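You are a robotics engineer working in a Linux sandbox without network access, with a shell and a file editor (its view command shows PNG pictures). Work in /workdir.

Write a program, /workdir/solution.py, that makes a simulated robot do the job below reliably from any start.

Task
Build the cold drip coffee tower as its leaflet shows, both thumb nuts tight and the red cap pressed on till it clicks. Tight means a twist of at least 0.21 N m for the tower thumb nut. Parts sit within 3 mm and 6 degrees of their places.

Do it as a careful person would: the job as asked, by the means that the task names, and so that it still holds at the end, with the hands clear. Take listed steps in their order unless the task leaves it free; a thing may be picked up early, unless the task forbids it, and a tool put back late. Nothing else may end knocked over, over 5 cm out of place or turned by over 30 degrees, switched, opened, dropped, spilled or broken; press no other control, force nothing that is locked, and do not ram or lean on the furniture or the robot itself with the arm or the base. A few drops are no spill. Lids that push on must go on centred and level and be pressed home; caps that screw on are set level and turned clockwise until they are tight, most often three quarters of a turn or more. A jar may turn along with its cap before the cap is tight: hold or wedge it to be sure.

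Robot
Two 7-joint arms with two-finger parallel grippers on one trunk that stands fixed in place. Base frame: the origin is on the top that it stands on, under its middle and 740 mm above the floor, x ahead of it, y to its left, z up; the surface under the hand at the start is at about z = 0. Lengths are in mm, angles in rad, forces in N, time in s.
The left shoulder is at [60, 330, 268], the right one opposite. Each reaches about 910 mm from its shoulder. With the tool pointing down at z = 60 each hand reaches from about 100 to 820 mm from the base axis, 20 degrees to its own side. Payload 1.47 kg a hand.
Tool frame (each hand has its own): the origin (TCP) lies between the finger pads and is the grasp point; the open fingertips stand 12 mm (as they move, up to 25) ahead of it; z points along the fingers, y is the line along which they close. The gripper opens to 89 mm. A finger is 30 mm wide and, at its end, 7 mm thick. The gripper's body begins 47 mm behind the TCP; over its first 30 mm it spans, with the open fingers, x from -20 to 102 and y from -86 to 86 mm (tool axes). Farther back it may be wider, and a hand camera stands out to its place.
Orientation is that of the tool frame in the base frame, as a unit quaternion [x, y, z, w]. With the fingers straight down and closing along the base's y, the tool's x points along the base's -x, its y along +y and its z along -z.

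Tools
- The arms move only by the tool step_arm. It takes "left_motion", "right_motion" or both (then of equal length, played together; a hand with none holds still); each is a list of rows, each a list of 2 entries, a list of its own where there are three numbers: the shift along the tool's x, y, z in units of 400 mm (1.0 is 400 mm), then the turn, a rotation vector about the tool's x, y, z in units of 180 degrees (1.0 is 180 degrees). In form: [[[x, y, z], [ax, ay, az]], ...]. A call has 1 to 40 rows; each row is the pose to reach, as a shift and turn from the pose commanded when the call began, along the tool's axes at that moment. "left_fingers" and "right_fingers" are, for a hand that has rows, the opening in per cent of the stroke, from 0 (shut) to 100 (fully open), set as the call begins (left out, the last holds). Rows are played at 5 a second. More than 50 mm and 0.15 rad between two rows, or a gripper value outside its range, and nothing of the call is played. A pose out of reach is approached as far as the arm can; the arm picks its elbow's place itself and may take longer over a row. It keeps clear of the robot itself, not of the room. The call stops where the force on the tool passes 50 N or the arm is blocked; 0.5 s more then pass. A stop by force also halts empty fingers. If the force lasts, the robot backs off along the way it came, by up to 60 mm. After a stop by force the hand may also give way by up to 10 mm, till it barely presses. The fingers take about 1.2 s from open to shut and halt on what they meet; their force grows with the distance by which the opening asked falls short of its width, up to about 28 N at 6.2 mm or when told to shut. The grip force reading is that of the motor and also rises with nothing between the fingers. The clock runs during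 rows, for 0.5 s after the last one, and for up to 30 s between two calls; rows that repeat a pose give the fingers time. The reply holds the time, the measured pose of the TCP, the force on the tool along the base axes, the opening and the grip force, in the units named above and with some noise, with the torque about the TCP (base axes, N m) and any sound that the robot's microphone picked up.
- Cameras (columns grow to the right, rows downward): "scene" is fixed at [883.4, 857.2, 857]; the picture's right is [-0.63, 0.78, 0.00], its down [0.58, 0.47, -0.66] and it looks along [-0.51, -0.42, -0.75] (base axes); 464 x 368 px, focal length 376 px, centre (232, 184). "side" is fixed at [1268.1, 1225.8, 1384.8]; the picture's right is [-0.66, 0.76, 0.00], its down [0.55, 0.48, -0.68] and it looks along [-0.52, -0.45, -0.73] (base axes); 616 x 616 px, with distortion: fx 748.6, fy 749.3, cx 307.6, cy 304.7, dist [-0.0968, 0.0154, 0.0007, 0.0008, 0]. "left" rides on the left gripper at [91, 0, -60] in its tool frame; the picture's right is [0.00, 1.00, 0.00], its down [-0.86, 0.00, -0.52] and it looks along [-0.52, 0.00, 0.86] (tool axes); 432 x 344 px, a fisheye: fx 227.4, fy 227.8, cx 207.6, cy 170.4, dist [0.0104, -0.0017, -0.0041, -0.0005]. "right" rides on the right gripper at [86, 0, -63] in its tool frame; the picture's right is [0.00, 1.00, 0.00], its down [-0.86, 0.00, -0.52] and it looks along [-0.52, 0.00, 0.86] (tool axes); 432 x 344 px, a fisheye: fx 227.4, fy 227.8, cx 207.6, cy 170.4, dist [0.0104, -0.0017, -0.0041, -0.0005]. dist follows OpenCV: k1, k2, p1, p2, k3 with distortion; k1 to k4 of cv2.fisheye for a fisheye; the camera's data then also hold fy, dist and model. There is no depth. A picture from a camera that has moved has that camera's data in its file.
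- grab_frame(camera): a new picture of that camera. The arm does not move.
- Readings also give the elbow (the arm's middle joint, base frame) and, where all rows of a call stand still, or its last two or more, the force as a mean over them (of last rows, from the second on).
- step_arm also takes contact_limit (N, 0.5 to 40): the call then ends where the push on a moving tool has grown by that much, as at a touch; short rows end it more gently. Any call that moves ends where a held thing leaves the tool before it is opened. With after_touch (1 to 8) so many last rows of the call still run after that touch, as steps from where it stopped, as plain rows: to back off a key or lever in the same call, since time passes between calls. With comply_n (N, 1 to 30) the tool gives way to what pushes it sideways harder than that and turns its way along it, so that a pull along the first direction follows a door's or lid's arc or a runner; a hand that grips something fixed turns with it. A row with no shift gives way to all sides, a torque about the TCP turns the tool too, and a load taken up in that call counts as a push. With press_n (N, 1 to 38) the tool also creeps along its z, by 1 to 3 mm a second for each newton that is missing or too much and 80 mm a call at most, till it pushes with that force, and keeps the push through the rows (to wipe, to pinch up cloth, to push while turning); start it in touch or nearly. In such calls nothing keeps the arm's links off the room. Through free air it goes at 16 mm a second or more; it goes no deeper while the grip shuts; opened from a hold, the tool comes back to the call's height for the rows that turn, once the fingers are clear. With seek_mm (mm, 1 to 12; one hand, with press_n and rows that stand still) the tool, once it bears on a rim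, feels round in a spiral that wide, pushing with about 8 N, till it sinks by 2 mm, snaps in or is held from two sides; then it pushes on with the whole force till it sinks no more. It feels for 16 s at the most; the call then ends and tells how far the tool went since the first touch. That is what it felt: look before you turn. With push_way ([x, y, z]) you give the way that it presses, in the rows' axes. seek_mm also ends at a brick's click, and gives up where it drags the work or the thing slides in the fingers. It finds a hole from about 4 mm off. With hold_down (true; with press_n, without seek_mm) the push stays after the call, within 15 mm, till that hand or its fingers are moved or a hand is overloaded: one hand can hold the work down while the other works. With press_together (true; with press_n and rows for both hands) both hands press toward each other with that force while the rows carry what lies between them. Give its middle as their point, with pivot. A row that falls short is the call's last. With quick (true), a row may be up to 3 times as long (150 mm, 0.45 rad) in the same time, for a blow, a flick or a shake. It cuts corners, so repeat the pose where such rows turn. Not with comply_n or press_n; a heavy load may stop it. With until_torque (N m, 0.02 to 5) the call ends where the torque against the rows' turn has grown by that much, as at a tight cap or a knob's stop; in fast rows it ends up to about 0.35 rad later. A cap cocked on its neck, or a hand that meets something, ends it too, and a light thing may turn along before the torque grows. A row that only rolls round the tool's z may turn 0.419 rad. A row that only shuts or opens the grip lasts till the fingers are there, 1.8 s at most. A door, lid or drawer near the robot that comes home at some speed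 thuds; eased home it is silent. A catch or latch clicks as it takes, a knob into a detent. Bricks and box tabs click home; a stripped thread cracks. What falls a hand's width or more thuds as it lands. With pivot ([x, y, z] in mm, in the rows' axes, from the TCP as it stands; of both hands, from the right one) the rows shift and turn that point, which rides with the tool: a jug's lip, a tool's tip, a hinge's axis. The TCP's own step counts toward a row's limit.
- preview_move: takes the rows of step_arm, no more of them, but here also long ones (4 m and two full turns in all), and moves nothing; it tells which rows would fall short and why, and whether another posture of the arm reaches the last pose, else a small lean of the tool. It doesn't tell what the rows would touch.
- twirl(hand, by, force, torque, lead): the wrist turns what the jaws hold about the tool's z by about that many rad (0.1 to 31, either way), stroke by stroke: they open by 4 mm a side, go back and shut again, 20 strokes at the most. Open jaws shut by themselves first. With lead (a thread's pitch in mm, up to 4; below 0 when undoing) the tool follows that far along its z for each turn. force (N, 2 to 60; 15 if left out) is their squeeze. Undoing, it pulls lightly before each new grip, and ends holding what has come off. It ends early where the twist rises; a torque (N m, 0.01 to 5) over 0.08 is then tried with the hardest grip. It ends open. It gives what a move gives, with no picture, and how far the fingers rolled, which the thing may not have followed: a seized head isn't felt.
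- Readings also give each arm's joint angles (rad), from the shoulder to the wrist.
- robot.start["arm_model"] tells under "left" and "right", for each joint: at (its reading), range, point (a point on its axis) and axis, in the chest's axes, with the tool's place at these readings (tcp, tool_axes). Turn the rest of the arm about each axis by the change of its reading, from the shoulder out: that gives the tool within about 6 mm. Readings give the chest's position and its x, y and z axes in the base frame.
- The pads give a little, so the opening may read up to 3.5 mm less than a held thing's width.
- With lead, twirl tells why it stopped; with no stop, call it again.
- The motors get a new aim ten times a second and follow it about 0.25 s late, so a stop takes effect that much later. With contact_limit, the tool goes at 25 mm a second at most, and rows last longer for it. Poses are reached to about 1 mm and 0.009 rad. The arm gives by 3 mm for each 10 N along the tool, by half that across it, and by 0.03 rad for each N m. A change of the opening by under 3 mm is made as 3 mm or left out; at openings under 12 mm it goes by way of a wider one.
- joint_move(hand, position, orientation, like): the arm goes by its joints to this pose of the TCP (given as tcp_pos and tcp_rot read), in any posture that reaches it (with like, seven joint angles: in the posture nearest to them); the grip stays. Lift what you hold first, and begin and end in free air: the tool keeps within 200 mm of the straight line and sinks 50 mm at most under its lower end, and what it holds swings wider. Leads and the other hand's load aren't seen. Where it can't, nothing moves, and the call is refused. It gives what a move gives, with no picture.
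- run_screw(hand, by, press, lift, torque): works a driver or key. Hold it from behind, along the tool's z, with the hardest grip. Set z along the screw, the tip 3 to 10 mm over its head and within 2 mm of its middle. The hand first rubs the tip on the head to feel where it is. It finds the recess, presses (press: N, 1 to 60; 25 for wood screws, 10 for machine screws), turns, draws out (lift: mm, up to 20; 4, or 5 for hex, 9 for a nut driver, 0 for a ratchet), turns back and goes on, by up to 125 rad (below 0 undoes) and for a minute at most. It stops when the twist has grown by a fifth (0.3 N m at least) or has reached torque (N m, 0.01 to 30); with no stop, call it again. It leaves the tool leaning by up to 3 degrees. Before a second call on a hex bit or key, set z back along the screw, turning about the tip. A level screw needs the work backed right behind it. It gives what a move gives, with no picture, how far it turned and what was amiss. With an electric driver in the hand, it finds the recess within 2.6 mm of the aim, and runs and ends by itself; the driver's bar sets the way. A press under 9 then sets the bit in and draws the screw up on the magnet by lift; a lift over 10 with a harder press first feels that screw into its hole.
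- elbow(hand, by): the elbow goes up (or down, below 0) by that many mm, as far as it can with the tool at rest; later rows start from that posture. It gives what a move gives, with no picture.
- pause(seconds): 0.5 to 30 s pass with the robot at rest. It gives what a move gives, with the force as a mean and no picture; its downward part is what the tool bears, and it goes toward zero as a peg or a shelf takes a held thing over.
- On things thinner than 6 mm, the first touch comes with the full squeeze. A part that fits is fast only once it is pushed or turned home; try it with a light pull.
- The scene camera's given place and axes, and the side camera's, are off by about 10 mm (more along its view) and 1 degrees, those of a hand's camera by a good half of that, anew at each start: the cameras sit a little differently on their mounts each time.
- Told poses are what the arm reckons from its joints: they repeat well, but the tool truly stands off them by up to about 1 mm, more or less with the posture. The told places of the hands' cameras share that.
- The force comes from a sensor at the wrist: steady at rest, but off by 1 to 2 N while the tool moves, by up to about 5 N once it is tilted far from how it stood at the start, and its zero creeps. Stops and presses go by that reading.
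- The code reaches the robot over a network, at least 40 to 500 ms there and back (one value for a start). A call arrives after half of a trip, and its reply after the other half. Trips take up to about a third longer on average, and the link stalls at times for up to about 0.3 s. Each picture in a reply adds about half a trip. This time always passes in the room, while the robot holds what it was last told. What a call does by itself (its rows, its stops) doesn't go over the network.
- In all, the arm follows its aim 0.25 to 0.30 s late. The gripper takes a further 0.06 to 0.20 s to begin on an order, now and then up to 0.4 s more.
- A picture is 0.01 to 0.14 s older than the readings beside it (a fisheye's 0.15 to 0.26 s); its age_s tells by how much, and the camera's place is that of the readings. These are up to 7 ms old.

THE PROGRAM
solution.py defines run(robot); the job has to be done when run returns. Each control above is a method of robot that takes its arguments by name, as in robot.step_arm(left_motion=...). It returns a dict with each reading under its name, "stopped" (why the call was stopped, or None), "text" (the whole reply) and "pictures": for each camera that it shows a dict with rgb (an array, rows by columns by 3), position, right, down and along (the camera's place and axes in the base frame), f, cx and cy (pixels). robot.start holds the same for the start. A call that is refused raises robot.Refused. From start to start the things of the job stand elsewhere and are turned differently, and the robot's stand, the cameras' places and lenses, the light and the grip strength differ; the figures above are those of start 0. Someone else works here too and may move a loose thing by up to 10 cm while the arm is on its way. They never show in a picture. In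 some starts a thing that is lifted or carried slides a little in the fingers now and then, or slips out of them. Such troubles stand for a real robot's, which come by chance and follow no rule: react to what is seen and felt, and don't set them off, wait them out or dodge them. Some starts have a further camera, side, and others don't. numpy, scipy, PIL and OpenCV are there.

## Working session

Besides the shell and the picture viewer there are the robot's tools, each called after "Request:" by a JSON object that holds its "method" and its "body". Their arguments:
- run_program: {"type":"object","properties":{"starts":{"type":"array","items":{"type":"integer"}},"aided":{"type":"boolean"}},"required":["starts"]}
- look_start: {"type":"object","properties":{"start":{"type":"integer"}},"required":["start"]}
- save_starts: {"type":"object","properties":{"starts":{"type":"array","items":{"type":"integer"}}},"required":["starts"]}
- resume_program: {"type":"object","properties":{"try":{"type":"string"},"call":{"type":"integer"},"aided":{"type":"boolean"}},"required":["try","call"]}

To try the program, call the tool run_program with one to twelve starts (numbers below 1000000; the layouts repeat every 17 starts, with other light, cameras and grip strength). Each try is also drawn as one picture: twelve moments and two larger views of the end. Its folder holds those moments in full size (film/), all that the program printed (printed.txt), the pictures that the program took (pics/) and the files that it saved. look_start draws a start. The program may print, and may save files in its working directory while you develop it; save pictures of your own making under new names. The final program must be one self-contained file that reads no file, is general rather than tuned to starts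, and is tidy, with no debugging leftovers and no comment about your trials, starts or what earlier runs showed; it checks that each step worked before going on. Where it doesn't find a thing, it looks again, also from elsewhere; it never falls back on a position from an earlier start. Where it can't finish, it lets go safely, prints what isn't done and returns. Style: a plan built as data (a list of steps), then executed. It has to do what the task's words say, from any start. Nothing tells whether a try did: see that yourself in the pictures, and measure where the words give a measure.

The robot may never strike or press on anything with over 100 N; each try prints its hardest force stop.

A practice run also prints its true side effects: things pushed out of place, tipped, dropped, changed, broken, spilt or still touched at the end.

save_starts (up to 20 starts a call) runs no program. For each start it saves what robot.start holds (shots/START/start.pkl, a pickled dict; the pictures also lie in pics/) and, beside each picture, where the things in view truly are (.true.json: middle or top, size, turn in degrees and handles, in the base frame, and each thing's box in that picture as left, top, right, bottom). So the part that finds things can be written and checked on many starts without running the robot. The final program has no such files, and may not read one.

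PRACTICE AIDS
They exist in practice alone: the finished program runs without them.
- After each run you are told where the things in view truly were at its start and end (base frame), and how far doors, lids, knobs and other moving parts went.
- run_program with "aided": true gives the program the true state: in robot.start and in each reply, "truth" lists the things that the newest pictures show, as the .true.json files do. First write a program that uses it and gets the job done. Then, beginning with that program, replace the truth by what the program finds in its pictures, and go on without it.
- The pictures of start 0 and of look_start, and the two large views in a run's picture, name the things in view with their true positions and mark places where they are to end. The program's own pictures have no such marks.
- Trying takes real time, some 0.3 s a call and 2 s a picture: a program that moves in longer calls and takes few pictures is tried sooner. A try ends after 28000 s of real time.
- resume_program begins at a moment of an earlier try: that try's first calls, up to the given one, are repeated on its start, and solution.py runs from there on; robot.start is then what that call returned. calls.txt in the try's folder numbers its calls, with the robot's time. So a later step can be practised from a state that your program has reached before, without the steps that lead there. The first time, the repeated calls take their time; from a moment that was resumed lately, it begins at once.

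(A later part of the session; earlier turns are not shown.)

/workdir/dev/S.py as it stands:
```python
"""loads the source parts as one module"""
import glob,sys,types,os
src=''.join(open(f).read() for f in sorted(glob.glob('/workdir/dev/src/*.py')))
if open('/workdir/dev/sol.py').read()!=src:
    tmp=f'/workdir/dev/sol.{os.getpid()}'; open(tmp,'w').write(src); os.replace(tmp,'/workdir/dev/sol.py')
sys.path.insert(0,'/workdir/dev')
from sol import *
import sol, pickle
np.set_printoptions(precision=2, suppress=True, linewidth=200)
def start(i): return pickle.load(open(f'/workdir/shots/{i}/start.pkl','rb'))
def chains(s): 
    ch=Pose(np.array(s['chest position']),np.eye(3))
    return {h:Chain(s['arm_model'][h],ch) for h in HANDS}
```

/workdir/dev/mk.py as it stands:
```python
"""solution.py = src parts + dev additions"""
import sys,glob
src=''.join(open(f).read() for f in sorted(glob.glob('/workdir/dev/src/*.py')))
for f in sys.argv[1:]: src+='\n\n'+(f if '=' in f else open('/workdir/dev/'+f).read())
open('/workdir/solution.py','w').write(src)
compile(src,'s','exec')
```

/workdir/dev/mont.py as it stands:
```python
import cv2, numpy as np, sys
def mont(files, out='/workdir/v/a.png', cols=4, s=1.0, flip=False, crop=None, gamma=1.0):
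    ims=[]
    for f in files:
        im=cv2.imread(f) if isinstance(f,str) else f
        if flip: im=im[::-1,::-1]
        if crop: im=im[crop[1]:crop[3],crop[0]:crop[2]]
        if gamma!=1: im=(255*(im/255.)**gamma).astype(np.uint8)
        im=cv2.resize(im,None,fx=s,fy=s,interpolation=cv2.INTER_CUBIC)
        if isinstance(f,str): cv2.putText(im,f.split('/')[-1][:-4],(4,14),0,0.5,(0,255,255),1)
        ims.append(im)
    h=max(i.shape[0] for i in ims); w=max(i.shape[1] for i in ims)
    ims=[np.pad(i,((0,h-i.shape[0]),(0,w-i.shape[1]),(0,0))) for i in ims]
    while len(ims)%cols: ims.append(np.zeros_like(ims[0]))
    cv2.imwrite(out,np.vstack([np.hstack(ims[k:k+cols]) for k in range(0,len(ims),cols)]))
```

```bash
cd /workdir/dev/src; cat 80_plan.py
```

```text
# ---------------------------------------------------------------- the job

@dataclass(frozen=True)
class Step:
    action: str
    kind: str
    mate: str              # what takes the part
    seat: float            # height of its foot in its place
    ledges: tuple = ()     # heights of its foot at which it may catch on the way there
    x: float = 0.0         # along the base, from its middle
    play: float = 0.0      # how far it can safely be set off its mate's middle

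    def __str__(self):
        return f"{self.action} the {self.kind}" + ("" if not self.x else " on one post" if self.x < 0 else " on the other post")


PLAN = [
    Step("set", "carafe", "base", 20, (24.2,)),
    Step("set", "shelf", "posts", 106, (212,)),
    Step("set", "cup", "shelf", 92, (118,), play=0.6),
    Step("set", "sieve", "cup", 96, (146,), play=0.5),
    Step("set", "spreader", "cup", 140, (160, 146), play=0.6),
    Step("set", "sleeve", "posts", 118, (212,), -POST),
    Step("set", "sleeve", "posts", 118, (212,), POST),
    Step("set", "shelf", "posts", 184, (212,)),
    Step("set", "nut", "posts", 203.5, (212,), -POST),
    Step("tighten", "nut", "posts", 196, x=-POST),
    Step("set", "nut", "posts", 203.5, (212,), POST),
    Step("tighten", "nut", "posts", 196, x=POST),
    Step("set", "jar", "shelf", 178, (196,), play=0.6),
    Step("set", "valve", "jar", 182, (246, 185.5), play=0.4),
    Step("set", "lid", "jar", 240, (269, 261, 246), play=0.5),
    Step("set", "cap", "valve", 263, (269,)),
    Step("press", "cap", "valve", 262),
]
TRIES = 8
HARDEST_PUSH = 43.0


class Builder:
    """Carries out the steps of the plan."""

    def __init__(self, robot):
        self.bench = Bench(robot)
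        self.scout = Scout(self.bench)
        self.hands = Hands(self.bench, self.scout)

    def carry_out(self, step):
        for _ in range(TRIES):
            try:
                self.empty_hands()
                return getattr(self, step.action)(step)
            except Lost:
                raise
            except Trouble as trouble:
                print(f"{step}: {trouble}")
        raise Trouble(f"gave up after {TRIES} tries")

    def find(self, kind):
        """The part of a kind that is nearest to the base; one that has fallen over is stood up first."""
        bench = self.bench
        for _ in range(5):
            for wanted in ("base", kind):
                if wanted in bench.missing:
                    self.scout.hunt(wanted)
            parts = [part for part in bench.loose if part.kind == kind]
            if not parts or not bench.tower:
                raise Lost(f"the {kind if bench.tower else 'base'} is nowhere to be seen")
            part = min(parts, key=lambda part: (part.pose.tilt < 0.5, np.linalg.norm(part.pose.p - bench.base.pose.p)))
            if part.pose.tilt < 0.5:
                return part
            self.hands.stand_up(part)
        raise Trouble(f"the {kind} does not stay upright")

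    def set(self, step):
        bench, hands, part = self.bench, self.hands, self.find(step.kind)
        errand = hands.fetch(part, hands.place_of(step), step.ledges[0] - step.seat + HOVER)
        arm, bench.link.heard = errand.arm, ""
        try:
            hands.seat(arm, step, errand.place)
        except Slip as slip:
            print(f"{step}: {slip}")
        hands.let_go(arm)
        part.pose = hands.place_of(step)
        if self.inspect(arm, part)[0] < BORNE_OUT:
            arm.move(arm.aim.raised(30), rest=2)
            if self.inspect(arm, part)[0] < BORNE_OUT:
                self.scout.forget(part)
                raise Trouble(f"the {part.kind} is not to be seen in its place")
        bench.loose.remove(part)
        bench.tower.append(part)

    def inspect(self, arm, part, rises=(0,)):
        """Measures a part of the tower, which may stand higher than thought by any of these; gives agreement and pose."""
        view = arm.look()
        self.scout.follow_tower(view)
        spread = np.array([1, 1, 1.5, 0, 0, 0.01 * (part.kind == "shelf")])
        return best_fit([view], part.kind, [part.pose.raised(rise) for rise in rises], spread, self.bench.besides(part))

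    def built(self, step):
        place = self.hands.place_of(step).p
        return min((part for part in self.bench.tower if part.kind == step.kind), key=lambda part: np.linalg.norm(part.pose.p - place))

    def go_over(self, part, grasp, opening, roll=0.0):
        """Brings the first arm that can get at a part of the tower to just over it."""
        bench, bare = self.bench, hand_balls(opening)
        goals = [pose @ grasp.tool for pose in likenesses(part.kind, part.pose)]
        for arm in bench.handiest(part.pose.p):
            ways = bench.approaches(arm, goals, bare, bare, [part], roll)
            if ways:
                way = min(ways, key=lambda way: way.cost + 0.1 * np.abs(way.top - arm.q) @ JOINT_COST)
                bench.travel(arm, way.top)
                arm.fingers(opening)
                arm.move(way.goal.raised(22), step=20, rest=2)
                return arm
        raise Trouble(f"no arm can get at the {part.kind}")

    def tighten(self, step):
        """Runs a nut down its thread, looking at it between rounds of strokes, till it takes the twist."""
        nut, grasp = self.built(step), grasps("nut")[0]
        opening = grasp.opening(10)
        arm, tight = self.go_over(nut, grasp, opening, roll=0.8), False
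        for _ in range(6):
            score, seen = self.inspect(arm, nut, step.seat - nut.pose.p[2] + np.arange(4) * 2.5)
            if score < BORNE_OUT:
                raise Trouble("the nut is not to be seen on its post")
            left = np.clip(seen.p[2] - step.seat, 0, 7.5)
            nut.pose = self.hands.place_of(step).raised(left)
            if tight and left < 2.5:
                return
            middle = Pose(upright(*seen.p[:2], step.seat + 3)(grasp.tool.p), fingers_down(arm.aim.yaw))
            arm.move(middle, step=4, contact_limit=6)
            tight = self.hands.screw(arm, nut, middle, left / LEAD)
            arm.fingers(opening)
            arm.move(middle.raised(24), step=8, rest=2)
        raise Trouble("the nut does not get tight")

    def press(self, step):
        """Pushes on the cap with the shut fingers, a little harder each time and straight down, till it clicks."""
        link, cap = self.bench.link, self.built(step)
        if link.clicked:
            return
        top = grasp_at(14.9 * UP, fingers_down(0), 0)
        arm = self.go_over(cap, top, 0)
        score, seen = self.inspect(arm, cap, (-3, 0, 3))
        if score < BORNE_OUT:
            raise Trouble("the cap is not to be seen on the valve")
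        goal = Pose(seen(top.tool.p), arm.aim.R)
        arm.move(goal.raised(5), step=10, rest=2)
        idle = arm.read("contact_force")[2]
        arm.glide(goal.raised(-6), step=1, contact_limit=4)
        aims, touch = [arm.aim], arm.tool.p
        while not link.clicked and len(aims) < 16 and arm.read("contact_force")[2] - idle < HARDEST_PUSH:
            aims.append(aims[-1].shifted(0.8 * (touch - arm.tool.p) * FLAT - 1.3 * UP))
            if arm.glide(aims[-1], rest=1):
                break
            arm.aim = aims[-1]
        arm.glide_through([aim for aim in aims[::-1] if aim.p[2] >= arm.aim.p[2]] + [aims[0].raised(2)])
        arm.move(goal.raised(25), step=10, rest=2)
        if not link.clicked:
            raise Trouble("the cap did not click")

    def empty_hands(self):
        """Sets down what a hand still holds."""
        for arm in self.bench.arms:
            if arm.load and not arm.holding:
                self.scout.forget(arm.load)
                arm.load = None
            elif arm.load:
                self.hands.put_away(arm)
            elif arm.read("gripper_force") > 10 and arm.opening > 3:
                self.hands.let_go(arm)

    def withdraw(self):
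        """Leaves both hands empty and clear of the work."""
        for move in (self.empty_hands, self.hands.unload, *(functools.partial(self.bench.make_way, arm) for arm in self.bench.arms)):
            try:
                move()
            except Trouble as trouble:
                print(f"While clearing the hands: {trouble}")


def run(robot):
    builder, left = Builder(robot), list(PLAN)
    try:
        builder.scout.survey()
        while left:
            builder.carry_out(left[0])
            left.pop(0)
    except Trouble as trouble:
        print(f"Stopped: {trouble}.")
    builder.withdraw()
    print("Not done: " + "; ".join(map(str, left)) if left else "The tower is built.")
```

```bash
cd /workdir && python dev/mk.py rec.py devrun.py && cat dev/rec.py && cp -r dev/src dev/old/src_026
```

```text
import pickle, time as _time
REPLAY=None
class Rec:
    """development recorder; with REPLAY=(run folder, call) it feeds the logged replies first"""
    def __init__(s, robot):
        s._r=robot; s.Refused=robot.Refused; s.old=[]; s.start=robot.start
        if REPLAY:
            log=[]
            with open(f'/workdir/runs/{REPLAY[0]}/log.pkl','rb') as f:
                while len(log)<=REPLAY[1]: log.append(pickle.load(f))
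            s.start=log[0][2]; s.old=log[1:]
        s.log=[]; s.f=open('log.pkl','wb'); s.add(('start',{},s.start))
    def add(s,e): s.log.append((e[0],None,{'truth':e[2].get('truth',[])})); pickle.dump(e,s.f); s.f.flush()
    def __getattr__(s,name):
        f=getattr(s._r,name)
        def g(**kw):
            if s.old:
                n,k,r=s.old.pop(0)
                assert n==name,(n,name,len(s.log))
                if not s.old: print('---- live from here',flush=True)
            else:
                try: r=f(**kw)
                except s.Refused as e: r={'refused':str(e)}
            s.add((name,kw,r))
            if 'refused' in r: raise s.Refused(r['refused'])
            return r
        return g
    @property
    def n(s): return len(s.log)-1
```

Request:
{"method": "run_program", "body": {"starts": [105,112], "aided": true}}

```text
start 105: the program ran to its end; ended at 668 s after 345 calls; force stops 0; side effects: none; picture: runs/026_start105/film.png
truly, at the start (base frame, mm): drip tower base middle [272.0, 326.0, 106.0], turned -74.0 degrees; amber carafe middle [255.0, 32.0, 33.0], turned -116.0 degrees; tower shelf middle [128.0, 131.0, 6.0], turned -178.0 degrees; white filter cup middle [101.0, -48.0, 27.0], turned -142.0 degrees; stemmed sieve middle [190.0, -66.0, 32.0], turned -8.0 degrees; black drip spreader middle [407.0, -37.0, 8.0], turned 167.0 degrees; brass post sleeve middle [338.0, -109.0, 33.0], turned 160.0 degrees; brass post sleeve middle [403.0, 138.0, 33.0], turned 127.0 degrees; tower shelf middle [512.0, 213.0, 6.0], turned 60.0 degrees; clear water jar middle [705.0, 365.0, 34.0], turned -87.0 degrees; drip valve middle [771.0, 407.0, 44.0], turned 118.0 degrees; wooden jar lid middle [669.0,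 574.0, 8.0], turned -128.0 degrees; tower thumb nut middle [432.0, 50.0, 8.0], turned -110.0 degrees; tower thumb nut middle [472.0, 424.0, 8.0], turned 31.0 degrees; red valve cap middle [583.0, 137.0, 8.0], turned -73.0 degrees; cold drip tower leaflet middle [421.0, 658.0, 133.0], turned 44.0 degrees
truly, at the end (base frame, mm): drip tower base middle [272.0, 326.0, 106.0], turned -74.0 degrees; amber carafe middle [273.0, 326.0, 53.0], turned -55.0 degrees; tower shelf middle [272.0, 327.0, 112.0], turned -74.0 degrees; white filter cup middle [273.0, 327.0, 119.0], turned -36.0 degrees; stemmed sieve middle [273.0, 327.0, 128.0], turned 102.0 degrees; black drip spreader middle [273.0, 327.0, 148.0], turned -126.0 degrees; brass post sleeve middle [253.0, 393.0, 151.0], turned -97.0 degrees; brass post sleeve middle [291.0, 259.0, 151.0], turned 173.0 degrees; tower shelf middle [478.0, 322.0, 6.0], turned 70.0 degrees; clear water jar middle [705.0, 365.0, 34.0], turned -87.0 degrees; drip valve middle [771.0, 407.0, 44.0], turned 118.0 degrees; wooden jar lid middle [669.0, 574.0, 8.0], turned -128.0 degrees; tower thumb nut middle [432.0, 50.0, 8.0], turned -110.0 degrees; tower thumb nut middle [472.0, 424.0, 8.0], turned 31.0 degrees; red valve cap middle [583.0, 137.0, 8.0], turned -73.0 degrees; cold drip tower leaflet middle [421.0, 658.0, 133.0], turned 44.0 degrees
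[132] set the sieve: the sieve is not where it was
[260] set the sleeve on the other post: the left hand did not get where it was sent (stopped in row 22 (left hand): the arm was blocked (forearm on something outside); the comm
[337] set the shelf: the left hand did not get where it was sent (blocked, the left forearm leant on something, up to 23 N)
[338] set the shelf: there is no room to put the shelf down
[338] set the shelf: there is no room to put the shelf down
[338] set the shelf: there is no room to put the shelf down
[338] set the shelf: there is no room to put the shelf down
[338] set the shelf: there is no room to put the shelf down
[338] set the shelf: there is no room to put the shelf down
[338] set the shelf: there is no room to put the shelf down
[338] GAVE UP set the shelf gave up after 8 tries
[338] Stopped: gave up after 8 tries.
[338] While clearing the hands: there is no room to put the shelf down
[345] Not done: set the shelf; set the nut on one post; tighten the nut on one post; set the nut on the other post; tighten the nut on the other post; set the jar; set the valv

start 112: the program ran to its end; ended at 1217 s after 639 calls; force stops 0; side effects: none; picture: runs/026_start112/film.png
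truly, at the start (base frame, mm): drip tower base middle [195.0, 2.0, 106.0], turned 174.0 degrees; amber carafe middle [319.0, -176.0, 33.0], turned -22.0 degrees; tower shelf middle [-49.0, -188.0, 6.0], turned 44.0 degrees; white filter cup middle [357.0, -84.0, 27.0], turned 5.0 degrees; stemmed sieve middle [241.0, -383.0, 32.0], turned 81.0 degrees; black drip spreader middle [394.0, -309.0, 8.0], turned 79.0 degrees; brass post sleeve middle [371.0, 96.0, 33.0], turned -48.0 degrees; brass post sleeve middle [322.0, 339.0, 33.0], turned 74.0 degrees; tower shelf middle [168.0, 255.0, 6.0], turned 90.0 degrees; clear water jar middle [296.0, 180.0, 34.0], turned -146.0 degrees; drip valve middle [348.0, -2.0, 44.0], turned -144.0 degrees; wooden jar lid middle [213.0, 438.0, 8.0], turned -172.0 degrees; tower thumb nut middle [179.0, -101.0, 8.0], turned 164.0 degrees; tower thumb nut middle [422.0, 210.0, 8.0], turned 112.0 degrees; red valve cap middle [356.0, 423.0, 8.0], turned 171.0 degrees
truly, at the end (base frame, mm): drip tower base middle [195.0, 3.0, 106.0], turned 174.0 degrees; amber carafe middle [196.0, 3.0, 53.0], turned -43.0 degrees; tower shelf middle [196.0, 3.0, 190.0], turned -7.0 degrees; white filter cup middle [196.0, 4.0, 119.0], turned 30.0 degrees; stemmed sieve middle [195.0, 4.0, 128.0], turned 179.0 degrees; black drip spreader middle [196.0, 4.0, 147.0], turned 148.0 degrees; brass post sleeve middle [265.0, -5.0, 151.0], turned -67.0 degrees; brass post sleeve middle [126.0, 11.0, 151.0], turned 1.0 degrees; tower shelf middle [196.0, 2.0, 112.0], turned 173.0 degrees; clear water jar middle [196.0, 3.0, 212.0], turned -137.0 degrees; drip valve middle [196.0, 3.0, 226.0], turned -135.0 degrees; wooden jar lid middle [196.0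, 2.0, 248.0], turned 61.0 degrees; tower thumb nut middle [265.0, -5.0, 203.0], turned -147.0 degrees; tower thumb nut middle [126.0, 10.0, 203.0], turned 129.0 degrees; red valve cap middle [196.0, 3.0, 270.0], turned 89.0 degrees
[121] set the cup: the cup is not where it was
[280] set the shelf: there is no free way for the shelf
[639] The tower is built.
```

```bash
cd /workdir; cat runs/026_start105/printed.txt | cut -c1-400; cat runs/026_start105/notes.txt | cut -c1-200 | tail -60; cat dev/lg.py dev/st.py
```

```text
[132] set the sieve: the sieve is not where it was
[260] set the sleeve on the other post: the left hand did not get where it was sent (stopped in row 22 (left hand): the arm was blocked (forearm on something outside); the comm
[337] set the shelf: the left hand did not get where it was sent (blocked, the left forearm leant on something, up to 23 N)
[338] set the shelf: there is no room to put the shelf down
[338] set the shelf: there is no room to put the shelf down
[338] set the shelf: there is no room to put the shelf down
[338] set the shelf: there is no room to put the shelf down
[338] set the shelf: there is no room to put the shelf down
[338] set the shelf: there is no room to put the shelf down
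[338] set the shelf: there is no room to put the shelf down
[338] GAVE UP set the shelf gave up after 8 tries
[338] Stopped: gave up after 8 tries.
[338] While clearing the hands: there is no room to put the shelf down
[345] Not done: set the shelf; set the nut on one post; tighten the nut on one post; set the nut on the other post; tighten the nut on the other post; set the jar; set the valv
   176 lower 0.3 F [ 0.3 -0.2  0. ]
   179 inspect sieve 0.5 seen-thought [ 0.8  0.3 -0.6] err [-0.2  0.7 -0.6] true z 96.0 tilt 0
== 179 349s set the spreader
   187 confirm left err [ 0.5 -0.1 -0.1] true z 0.0 tilt 0
   189 confirm left err [ 0.7 -0.   0.3] true z 0.0 tilt 0
   203 carry left [-0.4 -1.   0.4  2.8  0.3  1.3  1.5]
   205 sight_load 0.59 hold [-0.6 -0.  24.1] tilt 0.6 err [ 0.2 -0.2  0.2] true z 178.0 tilt 0
   205 sight place-base [ 1.3 -0.1  0. ] base err [ 0.   1.1 -0.2] true z 0.0 tilt 0
   207 sight_load 0.55 hold [-0.6  0.  24.1] tilt 0.4 err [0.5 0.4 0.6] true z 163.0 tilt 0
   207 sight place-base [0.3 0.  0. ] base err [ 0.3  0.8 -0.4] true z 0.0 tilt 0
   209 lower 0.4 F [ 0.4 -0.2  0. ]
   212 inspect spreader 0.62 seen-thought [0.7 1.  0.7] err [0.1 0.9 0.7] true z 140.0 tilt 0
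== 212 407s set the sleeve on one post
   218 confirm left err [ 0.1  0.5 -0. ] true z 0.0 tilt 0
   220 confirm left err [-0.2  0.2 -0.1] true z 0.0 tilt 0
   230 carry left [-0.6 -1.   0.5  2.5  0.4  1.6  0.8]
   232 sight_load 0.67 hold [-0.1  0.1 72.8] tilt 0.1 err [-0.1 -0.8  0.4] true z 230.0 tilt 0
   232 sight place-base [-0.1 -0.   0. ] base err [ 0.9  0.5 -0.3] true z 0.0 tilt 0
   234 sight_load 0.67 hold [ 0.1  0.1 72.8] tilt 0.2 err [-0.6  0.3 -0.2] true z 216.0 tilt 0
   234 sight place-base [ 0.  -0.1  0. ] base err [ 0.9  0.7 -0.3] true z 0.0 tilt 0
   236 lower 0.1 F [ 0.5 -0.2 -0.2]
   239 inspect sleeve 0.64 seen-thought [-0.1 -0.7 -0.2] err [-0.4  0.6 -0.2] true z 118.0 tilt 0
== 239 455s set the sleeve on the other post
   246 confirm left err [ 0.3  0.2 -0. ] true z 0.0 tilt 0
   248 confirm left err [-0.1  0.1 -0.1] true z 0.0 tilt 0
PRINT 260 set the sleeve on the other post: the left hand did not get where it was sent (stopped in row 22 (left hand): the arm was blocked (forearm on something outside); the commanded pose is now th
   262 carry left [ 0.8 -0.1  0.3  2.5  0.   0.7  1. ]
   264 sight_load 0.67 hold [-1.1 -0.  73.1] tilt 0.1 err [-0.1 -0.1  0. ] true z 18.0 tilt 0
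   271 confirm left err [ 0.9  0.1 -0. ] true z 0.0 tilt 0
   273 confirm left err [ 0.2  0.1 -0.1] true z 0.0 tilt 0
   285 carry left [-0.5 -1.   0.1  2.6  0.1  1.6  0.9]
   287 sight_load 0.7 hold [ 0.1 -0.3 72.5] tilt 0.6 err [-0.2  0.1 -0.4] true z 231.0 tilt 0
   287 sight place-base [-0.1  0.3  0. ] base err [1.  1.2 0.2] true z 0.0 tilt 0
   289 sight_load 0.69 hold [ 0.2 -0.3 72.5] tilt 0.4 err [ 0.5 -0.  -0. ] true z 216.0 tilt 0
   289 sight place-base [-0.1  0.1  0. ] base err [1.2 0.9 0.2] true z 0.0 tilt 0
   291 lower 36.5 F [ 0.1 -0.5 -1.3]
   294 lower 29.4 F [ 0.4 -0.5 -1.4]
   297 lower 30.9 F [ 3.1 -2.2 -1.1]
   300 sight_load 0.64 hold [-0.6 -0.1 72.5] tilt 0.6 err [ 0.  -0.  -0.4] true z 150.0 tilt 1
   302 lower 25.2 F [ 2.4 -3.1 -1.8]
   305 lower 22.7 F [ 0.3 -0.6 -1.2]
   308 lower 22.0 F [ 4.  -2.3 -1.9]
   311 lower 20.0 F [ 2.9  0.6 -1.1]
   314 lower -0.1 F [ 0.  -0.6 -0.1]
   317 inspect sleeve 0.58 seen-thought [-0.7 -0.6  0.6] err [0.5 0.7 0.6] true z 118.0 tilt 0
== 317 590s set the shelf
   323 confirm left err [ 0.4  0.1 -0.1] true z 0.0 tilt 0
   325 confirm left err [0.7 0.5 0.5] true z 0.0 tilt 0
PRINT 337 set the shelf: the left hand did not get where it was sent (blocked, the left forearm leant on something, up to 23 N)
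PRINT 338 set the shelf: there is no room to put the shelf down
PRINT 338 set the shelf: there is no room to put the shelf down
PRINT 338 set the shelf: there is no room to put the shelf down
PRINT 338 set the shelf: there is no room to put the shelf down
PRINT 338 set the shelf: there is no room to put the shelf down
PRINT 338 set the shelf: there is no room to put the shelf down
PRINT 338 set the shelf: there is no room to put the shelf down
PRINT 338 GAVE UP set the shelf gave up after 8 tries
PRINT 338 Stopped: gave up after 8 tries.
PRINT 338 While clearing the hands: there is no room to put the shelf down
PRINT 345 Not done: set the shelf; set the nut on one post; tighten the nut on one post; set the nut on the other post; tighten the nut on the other post; set the jar; set the valve; set the lid; set 
"""lg.py run from to : compact call log"""
from viz import *
log=load_log(sys.argv[1]); a=int(sys.argv[2]) if len(sys.argv)>2 else 0; b=int(sys.argv[3]) if len(sys.argv)>3 else len(log)
np.set_printoptions(precision=1,suppress=True)
side='left'
for k,(n,kw,r) in enumerate(log):
    side=kw.get('hand') or ([h for h in HANDS if h+'_motion' in kw] or [side])[0]
    if not a<=k<=b: continue
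    if 'refused' in r: print(k,n,'REFUSED',r['refused']); continue
    if n=='grab_frame': print(k,'pic',kw['camera']); continue
    if n=='start': continue
    o={x:(round(float(v),1) if np.isscalar(v) and not isinstance(v,str) else v) for x,v in kw.items() if 'motion' not in x and x not in('position','orientation','like','hand')}
    ex=''
    if n=='joint_move': ex=f"like {np.round(kw['like'],2).tolist()} got {r[side+'_joint angles']}"
    if n=='step_arm': m=kw[side+'_motion']; ex=f"{len(m)}x {np.array(m[-1][0])*400}"
    print(k,f"{r['time_s']:.0f}s",n[:5],side[0],ex,*[f'{x.replace(side+"_","")}={v}' for x,v in o.items()],'|',r[side+'_tcp_pos'],'F',r[side+'_contact_force'],'o',r[side+'_opening'],(r['stopped'] or '').replace('the force on the tool changed by as much as was asked','CONTACT').split('; the comm')[0],r.get('heard',''),*[x for x in r if 'leant' in x],np.round(r[side+'_joint angles'],2).tolist() if len(sys.argv)>4 and n!='joint_move' else '')
"""state at a look: st(run, n) -> view, things"""
from viz import *
_c={}
def looks(run):
    if run not in _c:
        L=[]
        with open(glob.glob(f'/workdir/runs/{run}*/looks.pkl')[0],'rb') as f:
            try:
                while 1: L.append(pickle.load(f))
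            except EOFError: pass
        _c.clear(); _c[run]=(L,log_views(run))
    return _c[run]
def state(run,k,which=-1):
    """the view of call k with the bench's state last dumped at or before it"""
    L,(V,M,log)=looks(run); d=[l for l in L if l['n']<=k][which]; v=[v for v in V if v.k==k][0]
    a=d['arms'][HANDS.index(v.hand)]; v.mount.pose=Pose(*a['mount']); v.mount.paint=a['paint']
    T=lambda key:[Thing(n,Pose(*p)) for n,p in d[key]]
    tower,loose=T('tower'),T('loose'); load=loose[a['load']] if a['load'] is not None else None
    if load: load.pose=v.pose@Pose(*a['hold'])
    return v,tower,loose,load,d
```

View /workdir/runs/026_start105/film.png

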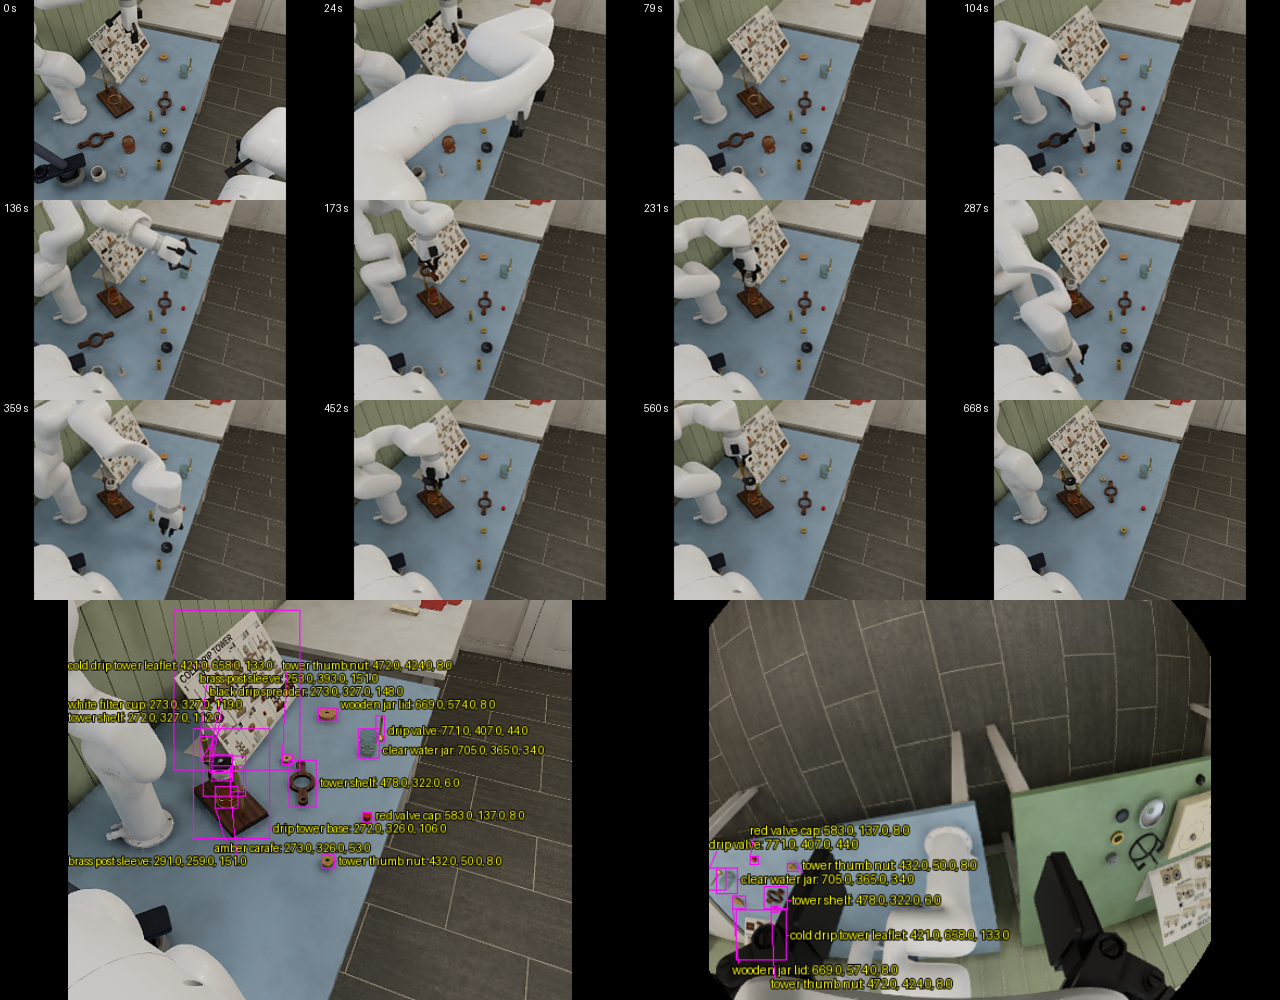

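```bash
cd /workdir/dev; python lg.py 026_start105 250 264 q | cut -c1-330; python lg.py 026_start105 326 345 q | cut -c1-330; cat viz.py
```

```text
250 476s step_ l 5x [0. 0. 0.] fingers=0.0 | [338.5, -109.0, 73.0] F [0.6, -0.5, -0.3] o 21.6   [0.97, 0.38, 0.04, 2.03, -0.02, 0.74, 0.76]
251 pic left
252 478s step_ l 3x [ -0.  -0. -20.] | [337.7, -109.3, 92.5] F [0.1, -0.1, -1.5] o 21.6   [0.97, 0.34, 0.04, 2.02, -0.02, 0.78, 0.76]
253 482s step_ l 16x [  15.  -220.2  -27.2] | [409.3, 100.6, 119.9] F [0.2, -0.2, -1.3] o 21.6   [0.72, -0.01, -0.14, 2.39, -0.01, 0.76, 0.83]
254 484s joint l like [0.56, -0.01, 0.02, 2.39, 0.0, 0.76, 0.83] got [0.724, -0.005, -0.14, 2.386, -0.007, 0.764, 0.834] | [409.3, 99.9, 119.7] F [0.3, -0.2, -1.4] o 21.6   
255 485s joint l like [0.38, -0.01, 0.2, 2.39, 0.0, 0.76, 0.82] got [0.724, -0.005, -0.14, 2.386, -0.007, 0.764, 0.834] | [409.3, 99.9, 119.8] F [0.2, -0.2, -1.3] o 21.6   
256 486s joint l like [0.19, -0.01, 0.39, 2.39, 0.0, 0.76, 0.82] got [0.724, -0.005, -0.14, 2.386, -0.007, 0.764, 0.834] | [409.3, 99.9, 119.8] F [0.4, -0.2, -1.4] o 21.6   
257 488s joint l like [0.01, -0.01, 0.57, 2.39, 0.01, 0.76, 0.82] got [0.724, -0.007, -0.14, 2.386, -0.007, 0.766, 0.834] | [409.3, 99.9, 120.3] F [0.2, -0.4, -1.5] o 21.6   
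258 490s joint l like [-0.17, -0.01, 0.76, 2.39, 0.01, 0.76, 0.82] got [0.724, -0.007, -0.14, 2.386, -0.007, 0.766, 0.834] | [409.3, 99.9, 120.2] F [0.2, -0.3, -1.4] o 21.6   
259 496s step_ l 22x [ -22.7 -260.6 -127.3] | [326.1, 341.6, 241.4] F [0.3, -0.3, -1.5] o 21.6 stopped in row 22 (left hand): the arm was blocked (forearm on something outside)  the left forearm leant on something, up to 65 N [0.19, -0.74, -0.18, 2.62, -0.14, 1.28, 1.09]
260 497s joint l like [0.33, -0.54, -0.17, 2.55, -0.1, 1.14, 1.02] got [0.333, -0.541, -0.169, 2.552, -0.099, 1.14, 1.021] | [368.3, 286.5, 220.7] F [0.3, -0.3, -1.3] o 21.6   
261 504s step_ l 22x [-169.   170.5   99.6] | [368.3, 47.5, 120.5] F [0.2, -0.2, -1.2] o 21.6   [0.63, -0.0, 0.12, 2.38, -0.0, 0.78, 1.01]
262 507s step_ l 10x [-125.6   15.2   29. ] | [250.7, -0.2, 91.1] F [0.2, -0.3, -1.3] o 21.6   [0.77, -0.06, 0.28, 2.55, 0.02, 0.65, 1.03]
263 508s pause l  seconds=0.5 | [250.9, -0.1, 91.1] F [0.1, -0.2, -1.3] o 21.6   [0.77, -0.06, 0.28, 2.55, 0.02, 0.65, 1.03]
264 pic left
326 603s step_ l 6x [ 0.5 -0.  27. ] contact_limit=8.0 | [534.8, 194.7, 27.6] F [0.2, -0.1, -0.2] o 34.4   [0.27, 0.4, 0.01, 2.15, -0.01, 0.59, 1.16]
327 605s step_ l 5x [0. 0. 0.] fingers=0.0 | [534.8, 194.8, 27.4] F [0.3, -0.4, -0.4] o 15.6   [0.27, 0.4, 0.01, 2.15, -0.01, 0.58, 1.16]
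328 pic left
329 607s step_ l 3x [ -0.  -0. -20.] | [535.1, 194.6, 47.7] F [0.5, -0.2, -0.7] o 15.6   [0.27, 0.36, 0.01, 2.15, -0.01, 0.63, 1.16]
330 611s step_ l 11x [  17.8 -134.4  -27.6] | [443.0, 295.2, 74.8] F [0.2, -0.6, -0.8] o 15.6   [0.21, -0.0, -0.12, 2.55, -0.0, 0.6, 1.5]
331 612s joint l like [0.03, -0.0, 0.06, 2.55, -0.0, 0.6, 1.5] got [0.211, -0.003, -0.12, 2.546, -0.003, 0.597, 1.503] | [442.9, 295.0, 74.8] F [0.5, -0.4, -0.8] o 15.6   
332 613s joint l like [-0.16, -0.0, 0.25, 2.55, 0.0, 0.6, 1.5] got [0.211, -0.003, -0.12, 2.546, -0.003, 0.597, 1.503] | [442.9, 295.0, 74.8] F [0.5, -0.5, -1.0] o 15.6   
333 615s joint l like [-0.34, -0.0, 0.43, 2.55, 0.0, 0.6, 1.5] got [0.211, -0.003, -0.12, 2.546, -0.003, 0.597, 1.503] | [442.9, 295.0, 74.8] F [0.5, -0.5, -0.9] o 15.6   
334 616s joint l like [-0.52, -0.0, 0.62, 2.55, 0.0, 0.6, 1.5] got [0.211, -0.003, -0.12, 2.546, -0.003, 0.597, 1.503] | [442.9, 295.0, 74.8] F [0.5, -0.6, -1.0] o 15.6   
335 618s joint l like [-0.71, -0.0, 0.8, 2.55, 0.0, 0.6, 1.5] got [0.211, -0.003, -0.12, 2.546, -0.003, 0.597, 1.503] | [442.9, 295.0, 74.8] F [0.6, -0.5, -0.9] o 15.6   
336 623s step_ l 18x [  12.1 -145.5 -182. ] | [301.4, 329.4, 256.3] F [0.6, -0.5, -0.6] o 15.6   the left forearm leant on something, up to 23 N [0.1, -0.85, -0.07, 2.64, -0.06, 1.36, 1.73]
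337 624s joint l like [0.12, -0.65, -0.08, 2.62, -0.04, 1.18, 1.68] got [0.124, -0.654, -0.08, 2.62, -0.044, 1.176, 1.682] | [345.4, 319.3, 225.0] F [0.4, -0.5, -0.8] o 15.6   the left forearm leant on something, up to 22 N 
338 625s step_ l 2x [ -0.2  -0.  -20. ] | [345.6, 319.0, 245.9] F [0.7, -0.3, -0.6] o 15.6   [0.12, -0.66, -0.08, 2.57, -0.04, 1.24, 1.67]
339 659s step_ l 39x [  2.2   0.4 221.4] contact_limit=4.0 | [346.0, 319.5, 181.2] F [0.2, -0.2, -0.8] o 15.6 stopped in row 13 (left hand): CONTACT  [0.11, -0.6, -0.08, 2.72, -0.04, 1.03, 1.66]
340 660s step_ l 3x [0. 0. 0.] fingers=27.7 | [346.2, 319.5, 181.5] F [0.3, -0.4, -0.3] o 24.8   [0.11, -0.6, -0.08, 2.72, -0.04, 1.03, 1.66]
341 662s step_ l 5x [ -0.2  -0.  -25. ] | [345.3, 319.8, 206.8] F [0.2, -0.3, -0.5] o 24.8   [0.11, -0.64, -0.07, 2.66, -0.04, 1.12, 1.66]
342 663s step_ l 1x [-0. -0. -5.] | [346.1, 319.4, 211.7] F [0.2, -0.4, -0.5] o 24.8   [0.11, -0.64, -0.07, 2.65, -0.04, 1.13, 1.66]
343 665s joint l like [-0.16, -0.5, -0.07, 2.29, -0.03, 1.35, 1.12] got [-0.166, -0.503, -0.072, 2.293, -0.028, 1.347, 1.114] | [382.5, 412.8, 303.8] F [0.0, -0.4, -0.4] o 24.8   
344 666s joint l like [-0.44, -0.36, -0.07, 1.93, -0.02, 1.57, 0.57] got [-0.433, -0.36, -0.079, 1.93, -0.024, 1.573, 0.569] | [373.7, 514.4, 390.7] F [0.2, -0.6, -0.3] o 24.8   
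345 668s joint l like [-0.71, -0.22, -0.08, 1.57, -0.02, 1.79, 0.02] got [-0.703, -0.222, -0.08, 1.571, -0.017, 1.792, 0.019] | [323.9, 603.3, 469.2] F [0.1, -0.2, -0.6] o 24.8   
from S import *
import glob
from mont import mont
def show(edges,k=4,pad=10,box=None,gamma=0.75,label=''):
    if not isinstance(edges,list): edges=[edges]
    v=edges[0].view; P=np.vstack([e.pixels() for e in edges])
    lo=np.maximum(P.min(0)-pad,0).astype(int); hi=np.minimum(P.max(0)+pad,v.size).astype(int)
    if box: k=min(box/(hi-lo))
    im=(255*(v.rgb[lo[1]:hi[1],lo[0]:hi[0],::-1]/255)**gamma).astype(np.uint8); im=cv2.resize(im,None,fx=k,fy=k,interpolation=cv2.INTER_CUBIC)
    for e in edges:
        for p,o in zip(e.pixels(),e.sorts): cv2.circle(im,tuple((((p-lo+.5)*k-.5)*16).astype(int)),16,[(255,0,255),(0,255,0),(0,0,255)][o],-1,cv2.LINE_AA,4)
    cv2.putText(im,label,(3,14),0,0.5,(0,255,255))
    return im
def truth_things(T):
    return [Thing(t['name'].split()[-1],upright(*t['centre'][:2],t['foot_top_z'][0],np.radians(t['yaw']))) for t in T if 'leaflet' not in t['name']]
def tool_of(r,h): return Pose(np.array(r[h+'_tcp_pos']),Rotation.from_quat(r[h+'_tcp_rot']).as_matrix())
def load_log(path):
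    if '/' not in path: path=glob.glob(f'/workdir/runs/{path}*/log.pkl')[0]
    log=[]
    with open(path,'rb') as f:
        try:
            while 1: log.append(pickle.load(f))
        except EOFError: pass
    return log[0] if isinstance(log[0],list) else log
def log_views(path):
    log=load_log(path); out=[]; last=None; s=log[0][2]; M={h:Mount(*[tool_of(s,h).inv()@told_pose(s['pictures'][h])]*2) for h in HANDS}
    for h in HANDS: M[h].home=M[h].pose
    for k,(n,kw,r) in enumerate(log):
        if 'left_tcp_pos' in r: last=r
        if n=='grab_frame' and kw['camera'] in HANDS:
            h=kw['camera']
            v=View(r['pictures'][h],M[h],tool_of(last,h),last[h+'_opening']); v.tool=v.pose; v.hand=h; v.truth=r.get('truth'); v.k=k; v.reading=last; out.append(v)
    return out,M,log
def survey(i):
    """views (hand + fixed) and true things of survey run i (0..16)"""
    n=102+i; V,M,log=log_views(glob.glob(f'/workdir/runs/01[78]_start{n}/log.pkl')[0])
    for nme,kw,r in log:
        if nme=='grab_frame' and kw['camera'] not in HANDS:
            p=r['pictures'][kw['camera']]; v=View(p,Mount(*[told_pose(p)]*2)); v.hand=kw['camera']; v.truth=r['truth']; V.append(v)
    T={}
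    for nme,kw,r in log:
        for t in r.get('truth',[]): T.setdefault((t['name'],round(t['centre'][0]/25),round(t['centre'][1]/25)) if t['name'] in('tower shelf','brass post sleeve','tower thumb nut') else t['name'],t)
    U=[]
    for t in T.values():
        if not any(u['name']==t['name'] and np.linalg.norm(np.subtract(u['centre'],t['centre']))<10 for u in U): U.append(t)
    leaf=[t for t in U if 'leaflet' in t['name']]
    return V,truth_things(U),(leaf[0] if leaf else None),log
```

```bash
cd /workdir/dev; python lg.py 026_start112 272 296 q | cut -c1-260; grep -n -A75 'tighten the nut on the other' ../runs/026_start112/notes.txt | cut -c1-160 | grep -v 'confirm\|sight' ; python lg.py 026_start112 615 639 | cut -c1-200
```

```text
272 513s joint l like [0.8, 0.46, 1.14, 1.98, -0.5, 1.02, -0.38] got [0.805, 0.456, 1.129, 1.977, -0.483, 1.018, -0.387] | [-65.8, -164.1, 151.8] F [1.3, -0.6, -0.2] o 29.4   
273 515s step_ l 3x [0. 0. 0.] fingers=38.9 | [-66.8, -164.2, 152.1] F [0.7, -0.4, -0.5] o 34.4   [0.8, 0.45, 1.13, 1.98, -0.48, 1.01, -0.39]
274 pic left
275 518s step_ l 7x [-1.7 -0.2 97.4] | [-65.1, -163.6, 54.3] F [0.7, -0.5, -0.5] o 34.4   [0.95, 0.61, 0.93, 2.04, -0.68, 0.82, -0.27]
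276 pic left
277 520s step_ l 6x [ 0.8  0.  26.7] contact_limit=8.0 | [-65.9, -163.7, 27.8] F [0.7, -0.4, -0.3] o 34.4   [0.99, 0.67, 0.87, 2.04, -0.73, 0.78, -0.24]
278 523s step_ l 5x [0. 0. 0.] fingers=0.0 | [-65.7, -164.7, 27.6] F [0.5, -0.4, -0.3] o 15.5   [1.0, 0.67, 0.87, 2.04, -0.73, 0.78, -0.24]
279 pic left
280 525s step_ l 3x [ -0.   0. -20.] | [-65.4, -163.8, 47.7] F [0.7, -0.5, -0.7] o 15.5   [0.96, 0.63, 0.91, 2.04, -0.69, 0.81, -0.26]
281 527s step_ l 7x [  -0.    0. -100.] | [-65.0, -164.4, 147.9] F [0.5, -0.7, -0.8] o 15.5   [0.82, 0.45, 1.11, 1.99, -0.47, 1.0, -0.4]
282 534s step_ l 22x [-238.4 -144.7   72.8] | [212.5, -152.1, 74.8] F [0.4, -0.6, -0.7] o 15.5   [0.3, 0.63, 1.06, 2.04, -0.71, 0.9, -1.39]
283 537s step_ l 8x [-92.2 -20.3  29.6] | [304.5, -172.3, 44.7] F [0.8, -0.8, -0.5] o 15.5   [0.31, 0.82, 0.96, 1.81, -0.81, 0.96, -1.67]
284 538s pause l  seconds=0.5 | [304.7, -172.2, 45.1] F [0.8, -0.7, -0.5] o 15.5   [0.31, 0.82, 0.96, 1.81, -0.81, 0.96, -1.67]
285 pic left
286 542s step_ l 13x [-0.2 -0.  18.9] contact_limit=4.0 | [305.8, -172.5, 27.9] F [0.7, -0.3, 0.4] o 15.5 stopped in row 13 (left hand): CONTACT  [0.34, 0.86, 0.92, 1.8, -0.84, 0.95, -1.66]
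287 544s step_ l 3x [0. 0. 0.] fingers=27.6 | [304.8, -171.7, 27.9] F [0.7, -0.8, -0.2] o 24.8   [0.34, 0.85, 0.92, 1.8, -0.84, 0.95, -1.66]
288 546s step_ l 5x [  0.2   0.2 -25. ] | [305.3, -172.0, 53.1] F [0.6, -0.6, -0.4] o 24.8   [0.31, 0.81, 0.96, 1.8, -0.8, 0.99, -1.68]
289 547s step_ l 3x [  0.8   0.7 -85. ] | [305.1, -171.8, 138.6] F [0.6, -0.4, -0.3] o 24.8   [0.25, 0.68, 1.08, 1.75, -0.66, 1.13, -1.76]
290 549s joint l like [-0.07, 0.46, 0.81, 1.71, -0.5, 1.3, -1.32] got [-0.07, 0.456, 0.81, 1.709, -0.49, 1.295, -1.326] | [515.6, 58.8, 181.7] F [0.7, -0.2, -0.2] o 24.8   
291 551s joint l like [-0.38, 0.23, 0.54, 1.66, -0.33, 1.46, -0.88] got [-0.351, 0.227, 0.508, 1.665, -0.321, 1.457, -0.885] | [559.3, 331.9, 266.8] F [0.6, -0.7, -0.7] o 24.8   
292 552s joint l like [-0.69, 0.01, 0.27, 1.62, -0.16, 1.63, -0.44] got [-0.621, 0.005, 0.197, 1.618, -0.161, 1.627, -0.443] | [452.5, 551.3, 369.8] F [0.9, 0.1, -0.3] o 24.8   
293 554s joint l like [-1.01, -0.22, 0.0, 1.57, 0.0, 1.79, -0.01] got [-1.004, -0.222, 0.003, 1.574, 0.002, 1.791, -0.005] | [266.4, 649.3, 467.9] F [0.6, -0.5, -0.2] o 24.8   
294 556s joint r like [-0.62, -0.3, 0.01, 1.87, 0.0, 1.57, -0.6] got [-0.59, -0.3, -0.01, 1.871, -0.003, 1.571, -0.593] | [374.9, -546.5, 393.9] F [-0.2, -0.7, -0.1] o 60.5   
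295 558s joint r like [-0.22, -0.37, 0.01, 2.17, 0.0, 1.35, -1.2] got [-0.25, -0.374, 0.026, 2.162, 0.014, 1.356, -1.206] | [419.7, -408.9, 314.3] F [-0.1, -0.7, -0.3] o 60.5   
296 560s joint r like [0.18, -0.45, 0.0, 2.46, 0.0, 1.13, -1.79] got [0.185, -0.45, -0.007, 2.461, -0.003, 1.136, -1.796] | [392.3, -270.2, 232.1] F [0.0, -0.5, 0.0] o 60.5   
122:== 446 840s tighten the nut on the other post
123-   451 inspect nut 0.61 seen-thought [ 0.2 -0.1  0.5] err [1.1 0.3 1.1] true z 203.0 tilt 0
124-   506 inspect nut 0.66 seen-thought [ 0.6  0.1 -6.3] err [1.8 1.1 1.2] true z 196.0 tilt 0
125-== 506 968s set the jar
128-   519 carry right [ 1.1 -0.4  0.   2.3  0.   1.2  1. ]
133-   525 lower -0.0 F [ 0.2 -0.7  1.1]
134-   528 inspect jar 0.41 seen-thought [ 0.4  0.5 -0.1] err [ 0.6  0.1 -0.1] true z 178.0 tilt 0
135-== 528 1007s set the valve
138-   541 carry right [ 1.  -0.4  0.2  2.1  0.1  1.5  1.8]
143-   547 lower -0.2 F [ 0.1 -1.   1.4]
144-   550 inspect valve 0.49 seen-thought [ 0.5  0.8 -0.4] err [ 0.6  0.  -0.4] true z 182.0 tilt 0
145-== 550 1047s set the lid
148-   573 carry left [ 2.3  0.5 -1.7  1.7 -2.6 -1.5  1.3]
153-   579 lower -0.4 F [0.7 0.  0.3]
154-   582 inspect lid 0.73 seen-thought [ 0.1 -0.1 -0.5] err [-0.6 -0.4 -0.5] true z 240.0 tilt 0
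155-== 582 1108s set the cap
158-   602 carry left [ 0.6 -0.5  0.5  2.2  0.2  1.4  1.1]
163-   608 lower -0.2 F [0.8 0.3 0.3]
164-   611 inspect cap 0.67 seen-thought [ 0.1 -0.3 -0.1] err [-0.4 -0.2 -0.1] true z 263.0 tilt 0
165-== 611 1168s press the cap
166-   621 inspect cap 0.6 seen-thought [ 0.5 -0.2 -0. ] err [-0.  -0.1 -0. ] true z 263.0 tilt 0
167-PRINT 639 The tower is built.
615 1178s joint l like [-1.01, -0.22, 0.0, 1.57, 0.0, 1.79, -0.01] got [-1.03, -0.227, 0.021, 1.58, 0.005, 1.789, -0.012] | [263.2, 649.6, 468.3] F [0.8, 0.1, -0.2] o 30.7   
616 1180s joint r like [-0.29, -0.28, 0.01, 1.77, 0.0, 1.66, -0.0] got [-0.29, -0.279, 0.01, 1.763, 0.007, 1.662, -0.002] | [425.1, -432.5, 424.0] F [0.0, -1.0, 0.6] o 17.1   
617 1182s joint r like [0.45, -0.34, 0.01, 1.96, 0.0, 1.53, -0.0] got [0.429, -0.347, 0.023, 1.962, 0.007, 1.527, -0.01] | [393.3, -166.0, 377.1] F [0.1, -1.2, 0.4] o 17.1   
618 1185s joint r like [1.18, -0.4, -0.0, 2.15, -0.0, 1.39, -0.01] got [1.147, -0.405, 0.028, 2.152, 0.012, 1.396, -0.014] | [195.9, 2.4, 326.8] F [0.2, -1.0, 0.5] o 17.1   
619 1187s step_ r 4x [0. 0. 0.] fingers=0.0 | [195.7, 3.4, 326.6] F [0.2, -1.1, 0.8] o 0.0   
620 1188s step_ r 3x [-0. -0.  3.] | [195.4, 3.4, 324.6] F [0.2, -0.9, 0.9] o 0.0   
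621 pic right
622 1191s step_ r 4x [-0.   0.5 17. ] | [196.3, 2.6, 307.3] F [0.2, -1.2, 0.8] o 0.0   
623 1193s step_ r 12x [ 0.  0. 11.] contact_limit=4.0 | [196.6, 3.3, 303.5] F [0.0, -0.8, 1.7] o 0.0 stopped in row 9 (right hand): CONTACT  
624 1194s step_ r 2x [0.  0.  1.3] | [196.5, 2.6, 303.5] F [-0.2, -0.3, 3.2] o 0.0   
625 1195s step_ r 2x [ 0.5 -0.1  1.3] | [196.7, 3.4, 303.4] F [-0.5, -0.9, 6.5] o 0.0   
626 1196s step_ r 2x [-0.1 -0.   1.3] | [197.1, 3.9, 303.4] F [-0.2, -1.4, 8.0] o 0.0   
627 1198s step_ r 2x [-0.6 -0.2  1.3] | [196.8, 3.8, 303.4] F [-0.4, -1.2, 9.6] o 0.0   
628 1199s step_ r 2x [-0.4 -0.   1.3] | [196.9, 3.6, 303.3] F [-0.3, -1.0, 11.0] o 0.0   
629 1200s step_ r 2x [-0.3 -0.1  1.3] | [196.6, 3.4, 303.4] F [0.0, -0.8, 12.2] o 0.0   
630 1201s step_ r 2x [-0.1  0.   1.3] | [196.5, 4.5, 303.1] F [-0.1, -1.9, 15.4] o 0.0   
631 1202s step_ r 2x [-0.9  0.4  1.3] | [196.7, 3.3, 302.8] F [-0.5, -0.7, 16.7] o 0.0   
632 1203s step_ r 2x [-0.  -0.1  1.3] | [196.7, 3.4, 302.8] F [-0.1, -1.0, 18.2] o 0.0   
633 1204s step_ r 2x [-0.1 -0.   1.3] | [196.8, 3.4, 302.7] F [-0.1, -1.0, 19.6] o 0.0   
634 1205s step_ r 2x [-0.1 -0.1  1.3] | [196.8, 3.4, 301.9] F [-0.7, -1.2, 20.9] o 0.0  snap 
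635 1208s step_ r 13x [  2.1   0.3 -16.3] | [196.4, 2.4, 305.0] F [0.1, -0.7, 0.6] o 0.0   
636 1210s step_ r 5x [  0.    0.  -21.6] | [196.5, 2.4, 327.2] F [0.1, -0.8, 0.7] o 0.0   
637 1213s joint r like [0.42, -0.34, 0.03, 1.96, 0.01, 1.53, -0.02] got [0.41, -0.344, 0.037, 1.958, 0.016, 1.531, -0.023] | [393.4, -166.1, 376.9] F [0.1, -0.8, 0.6] o 0.0   
638 1214s joint r like [-0.3, -0.28, 0.02, 1.76, 0.01, 1.66, -0.01] got [-0.286, -0.283, 0.007, 1.766, 0.005, 1.662, -0.007] | [424.3, -432.9, 424.3] F [0.1, -0.9, 0.9] o 0.0   
639 1217s joint r like [-1.02, -0.22, 0.01, 1.57, 0.0, 1.79, 0.0] got [-1.014, -0.22, 0.012, 1.571, 0.002, 1.792, 0.005] | [265.4, -650.2, 468.5] F [0.3, -0.6, 0.7] o 0.0   
```

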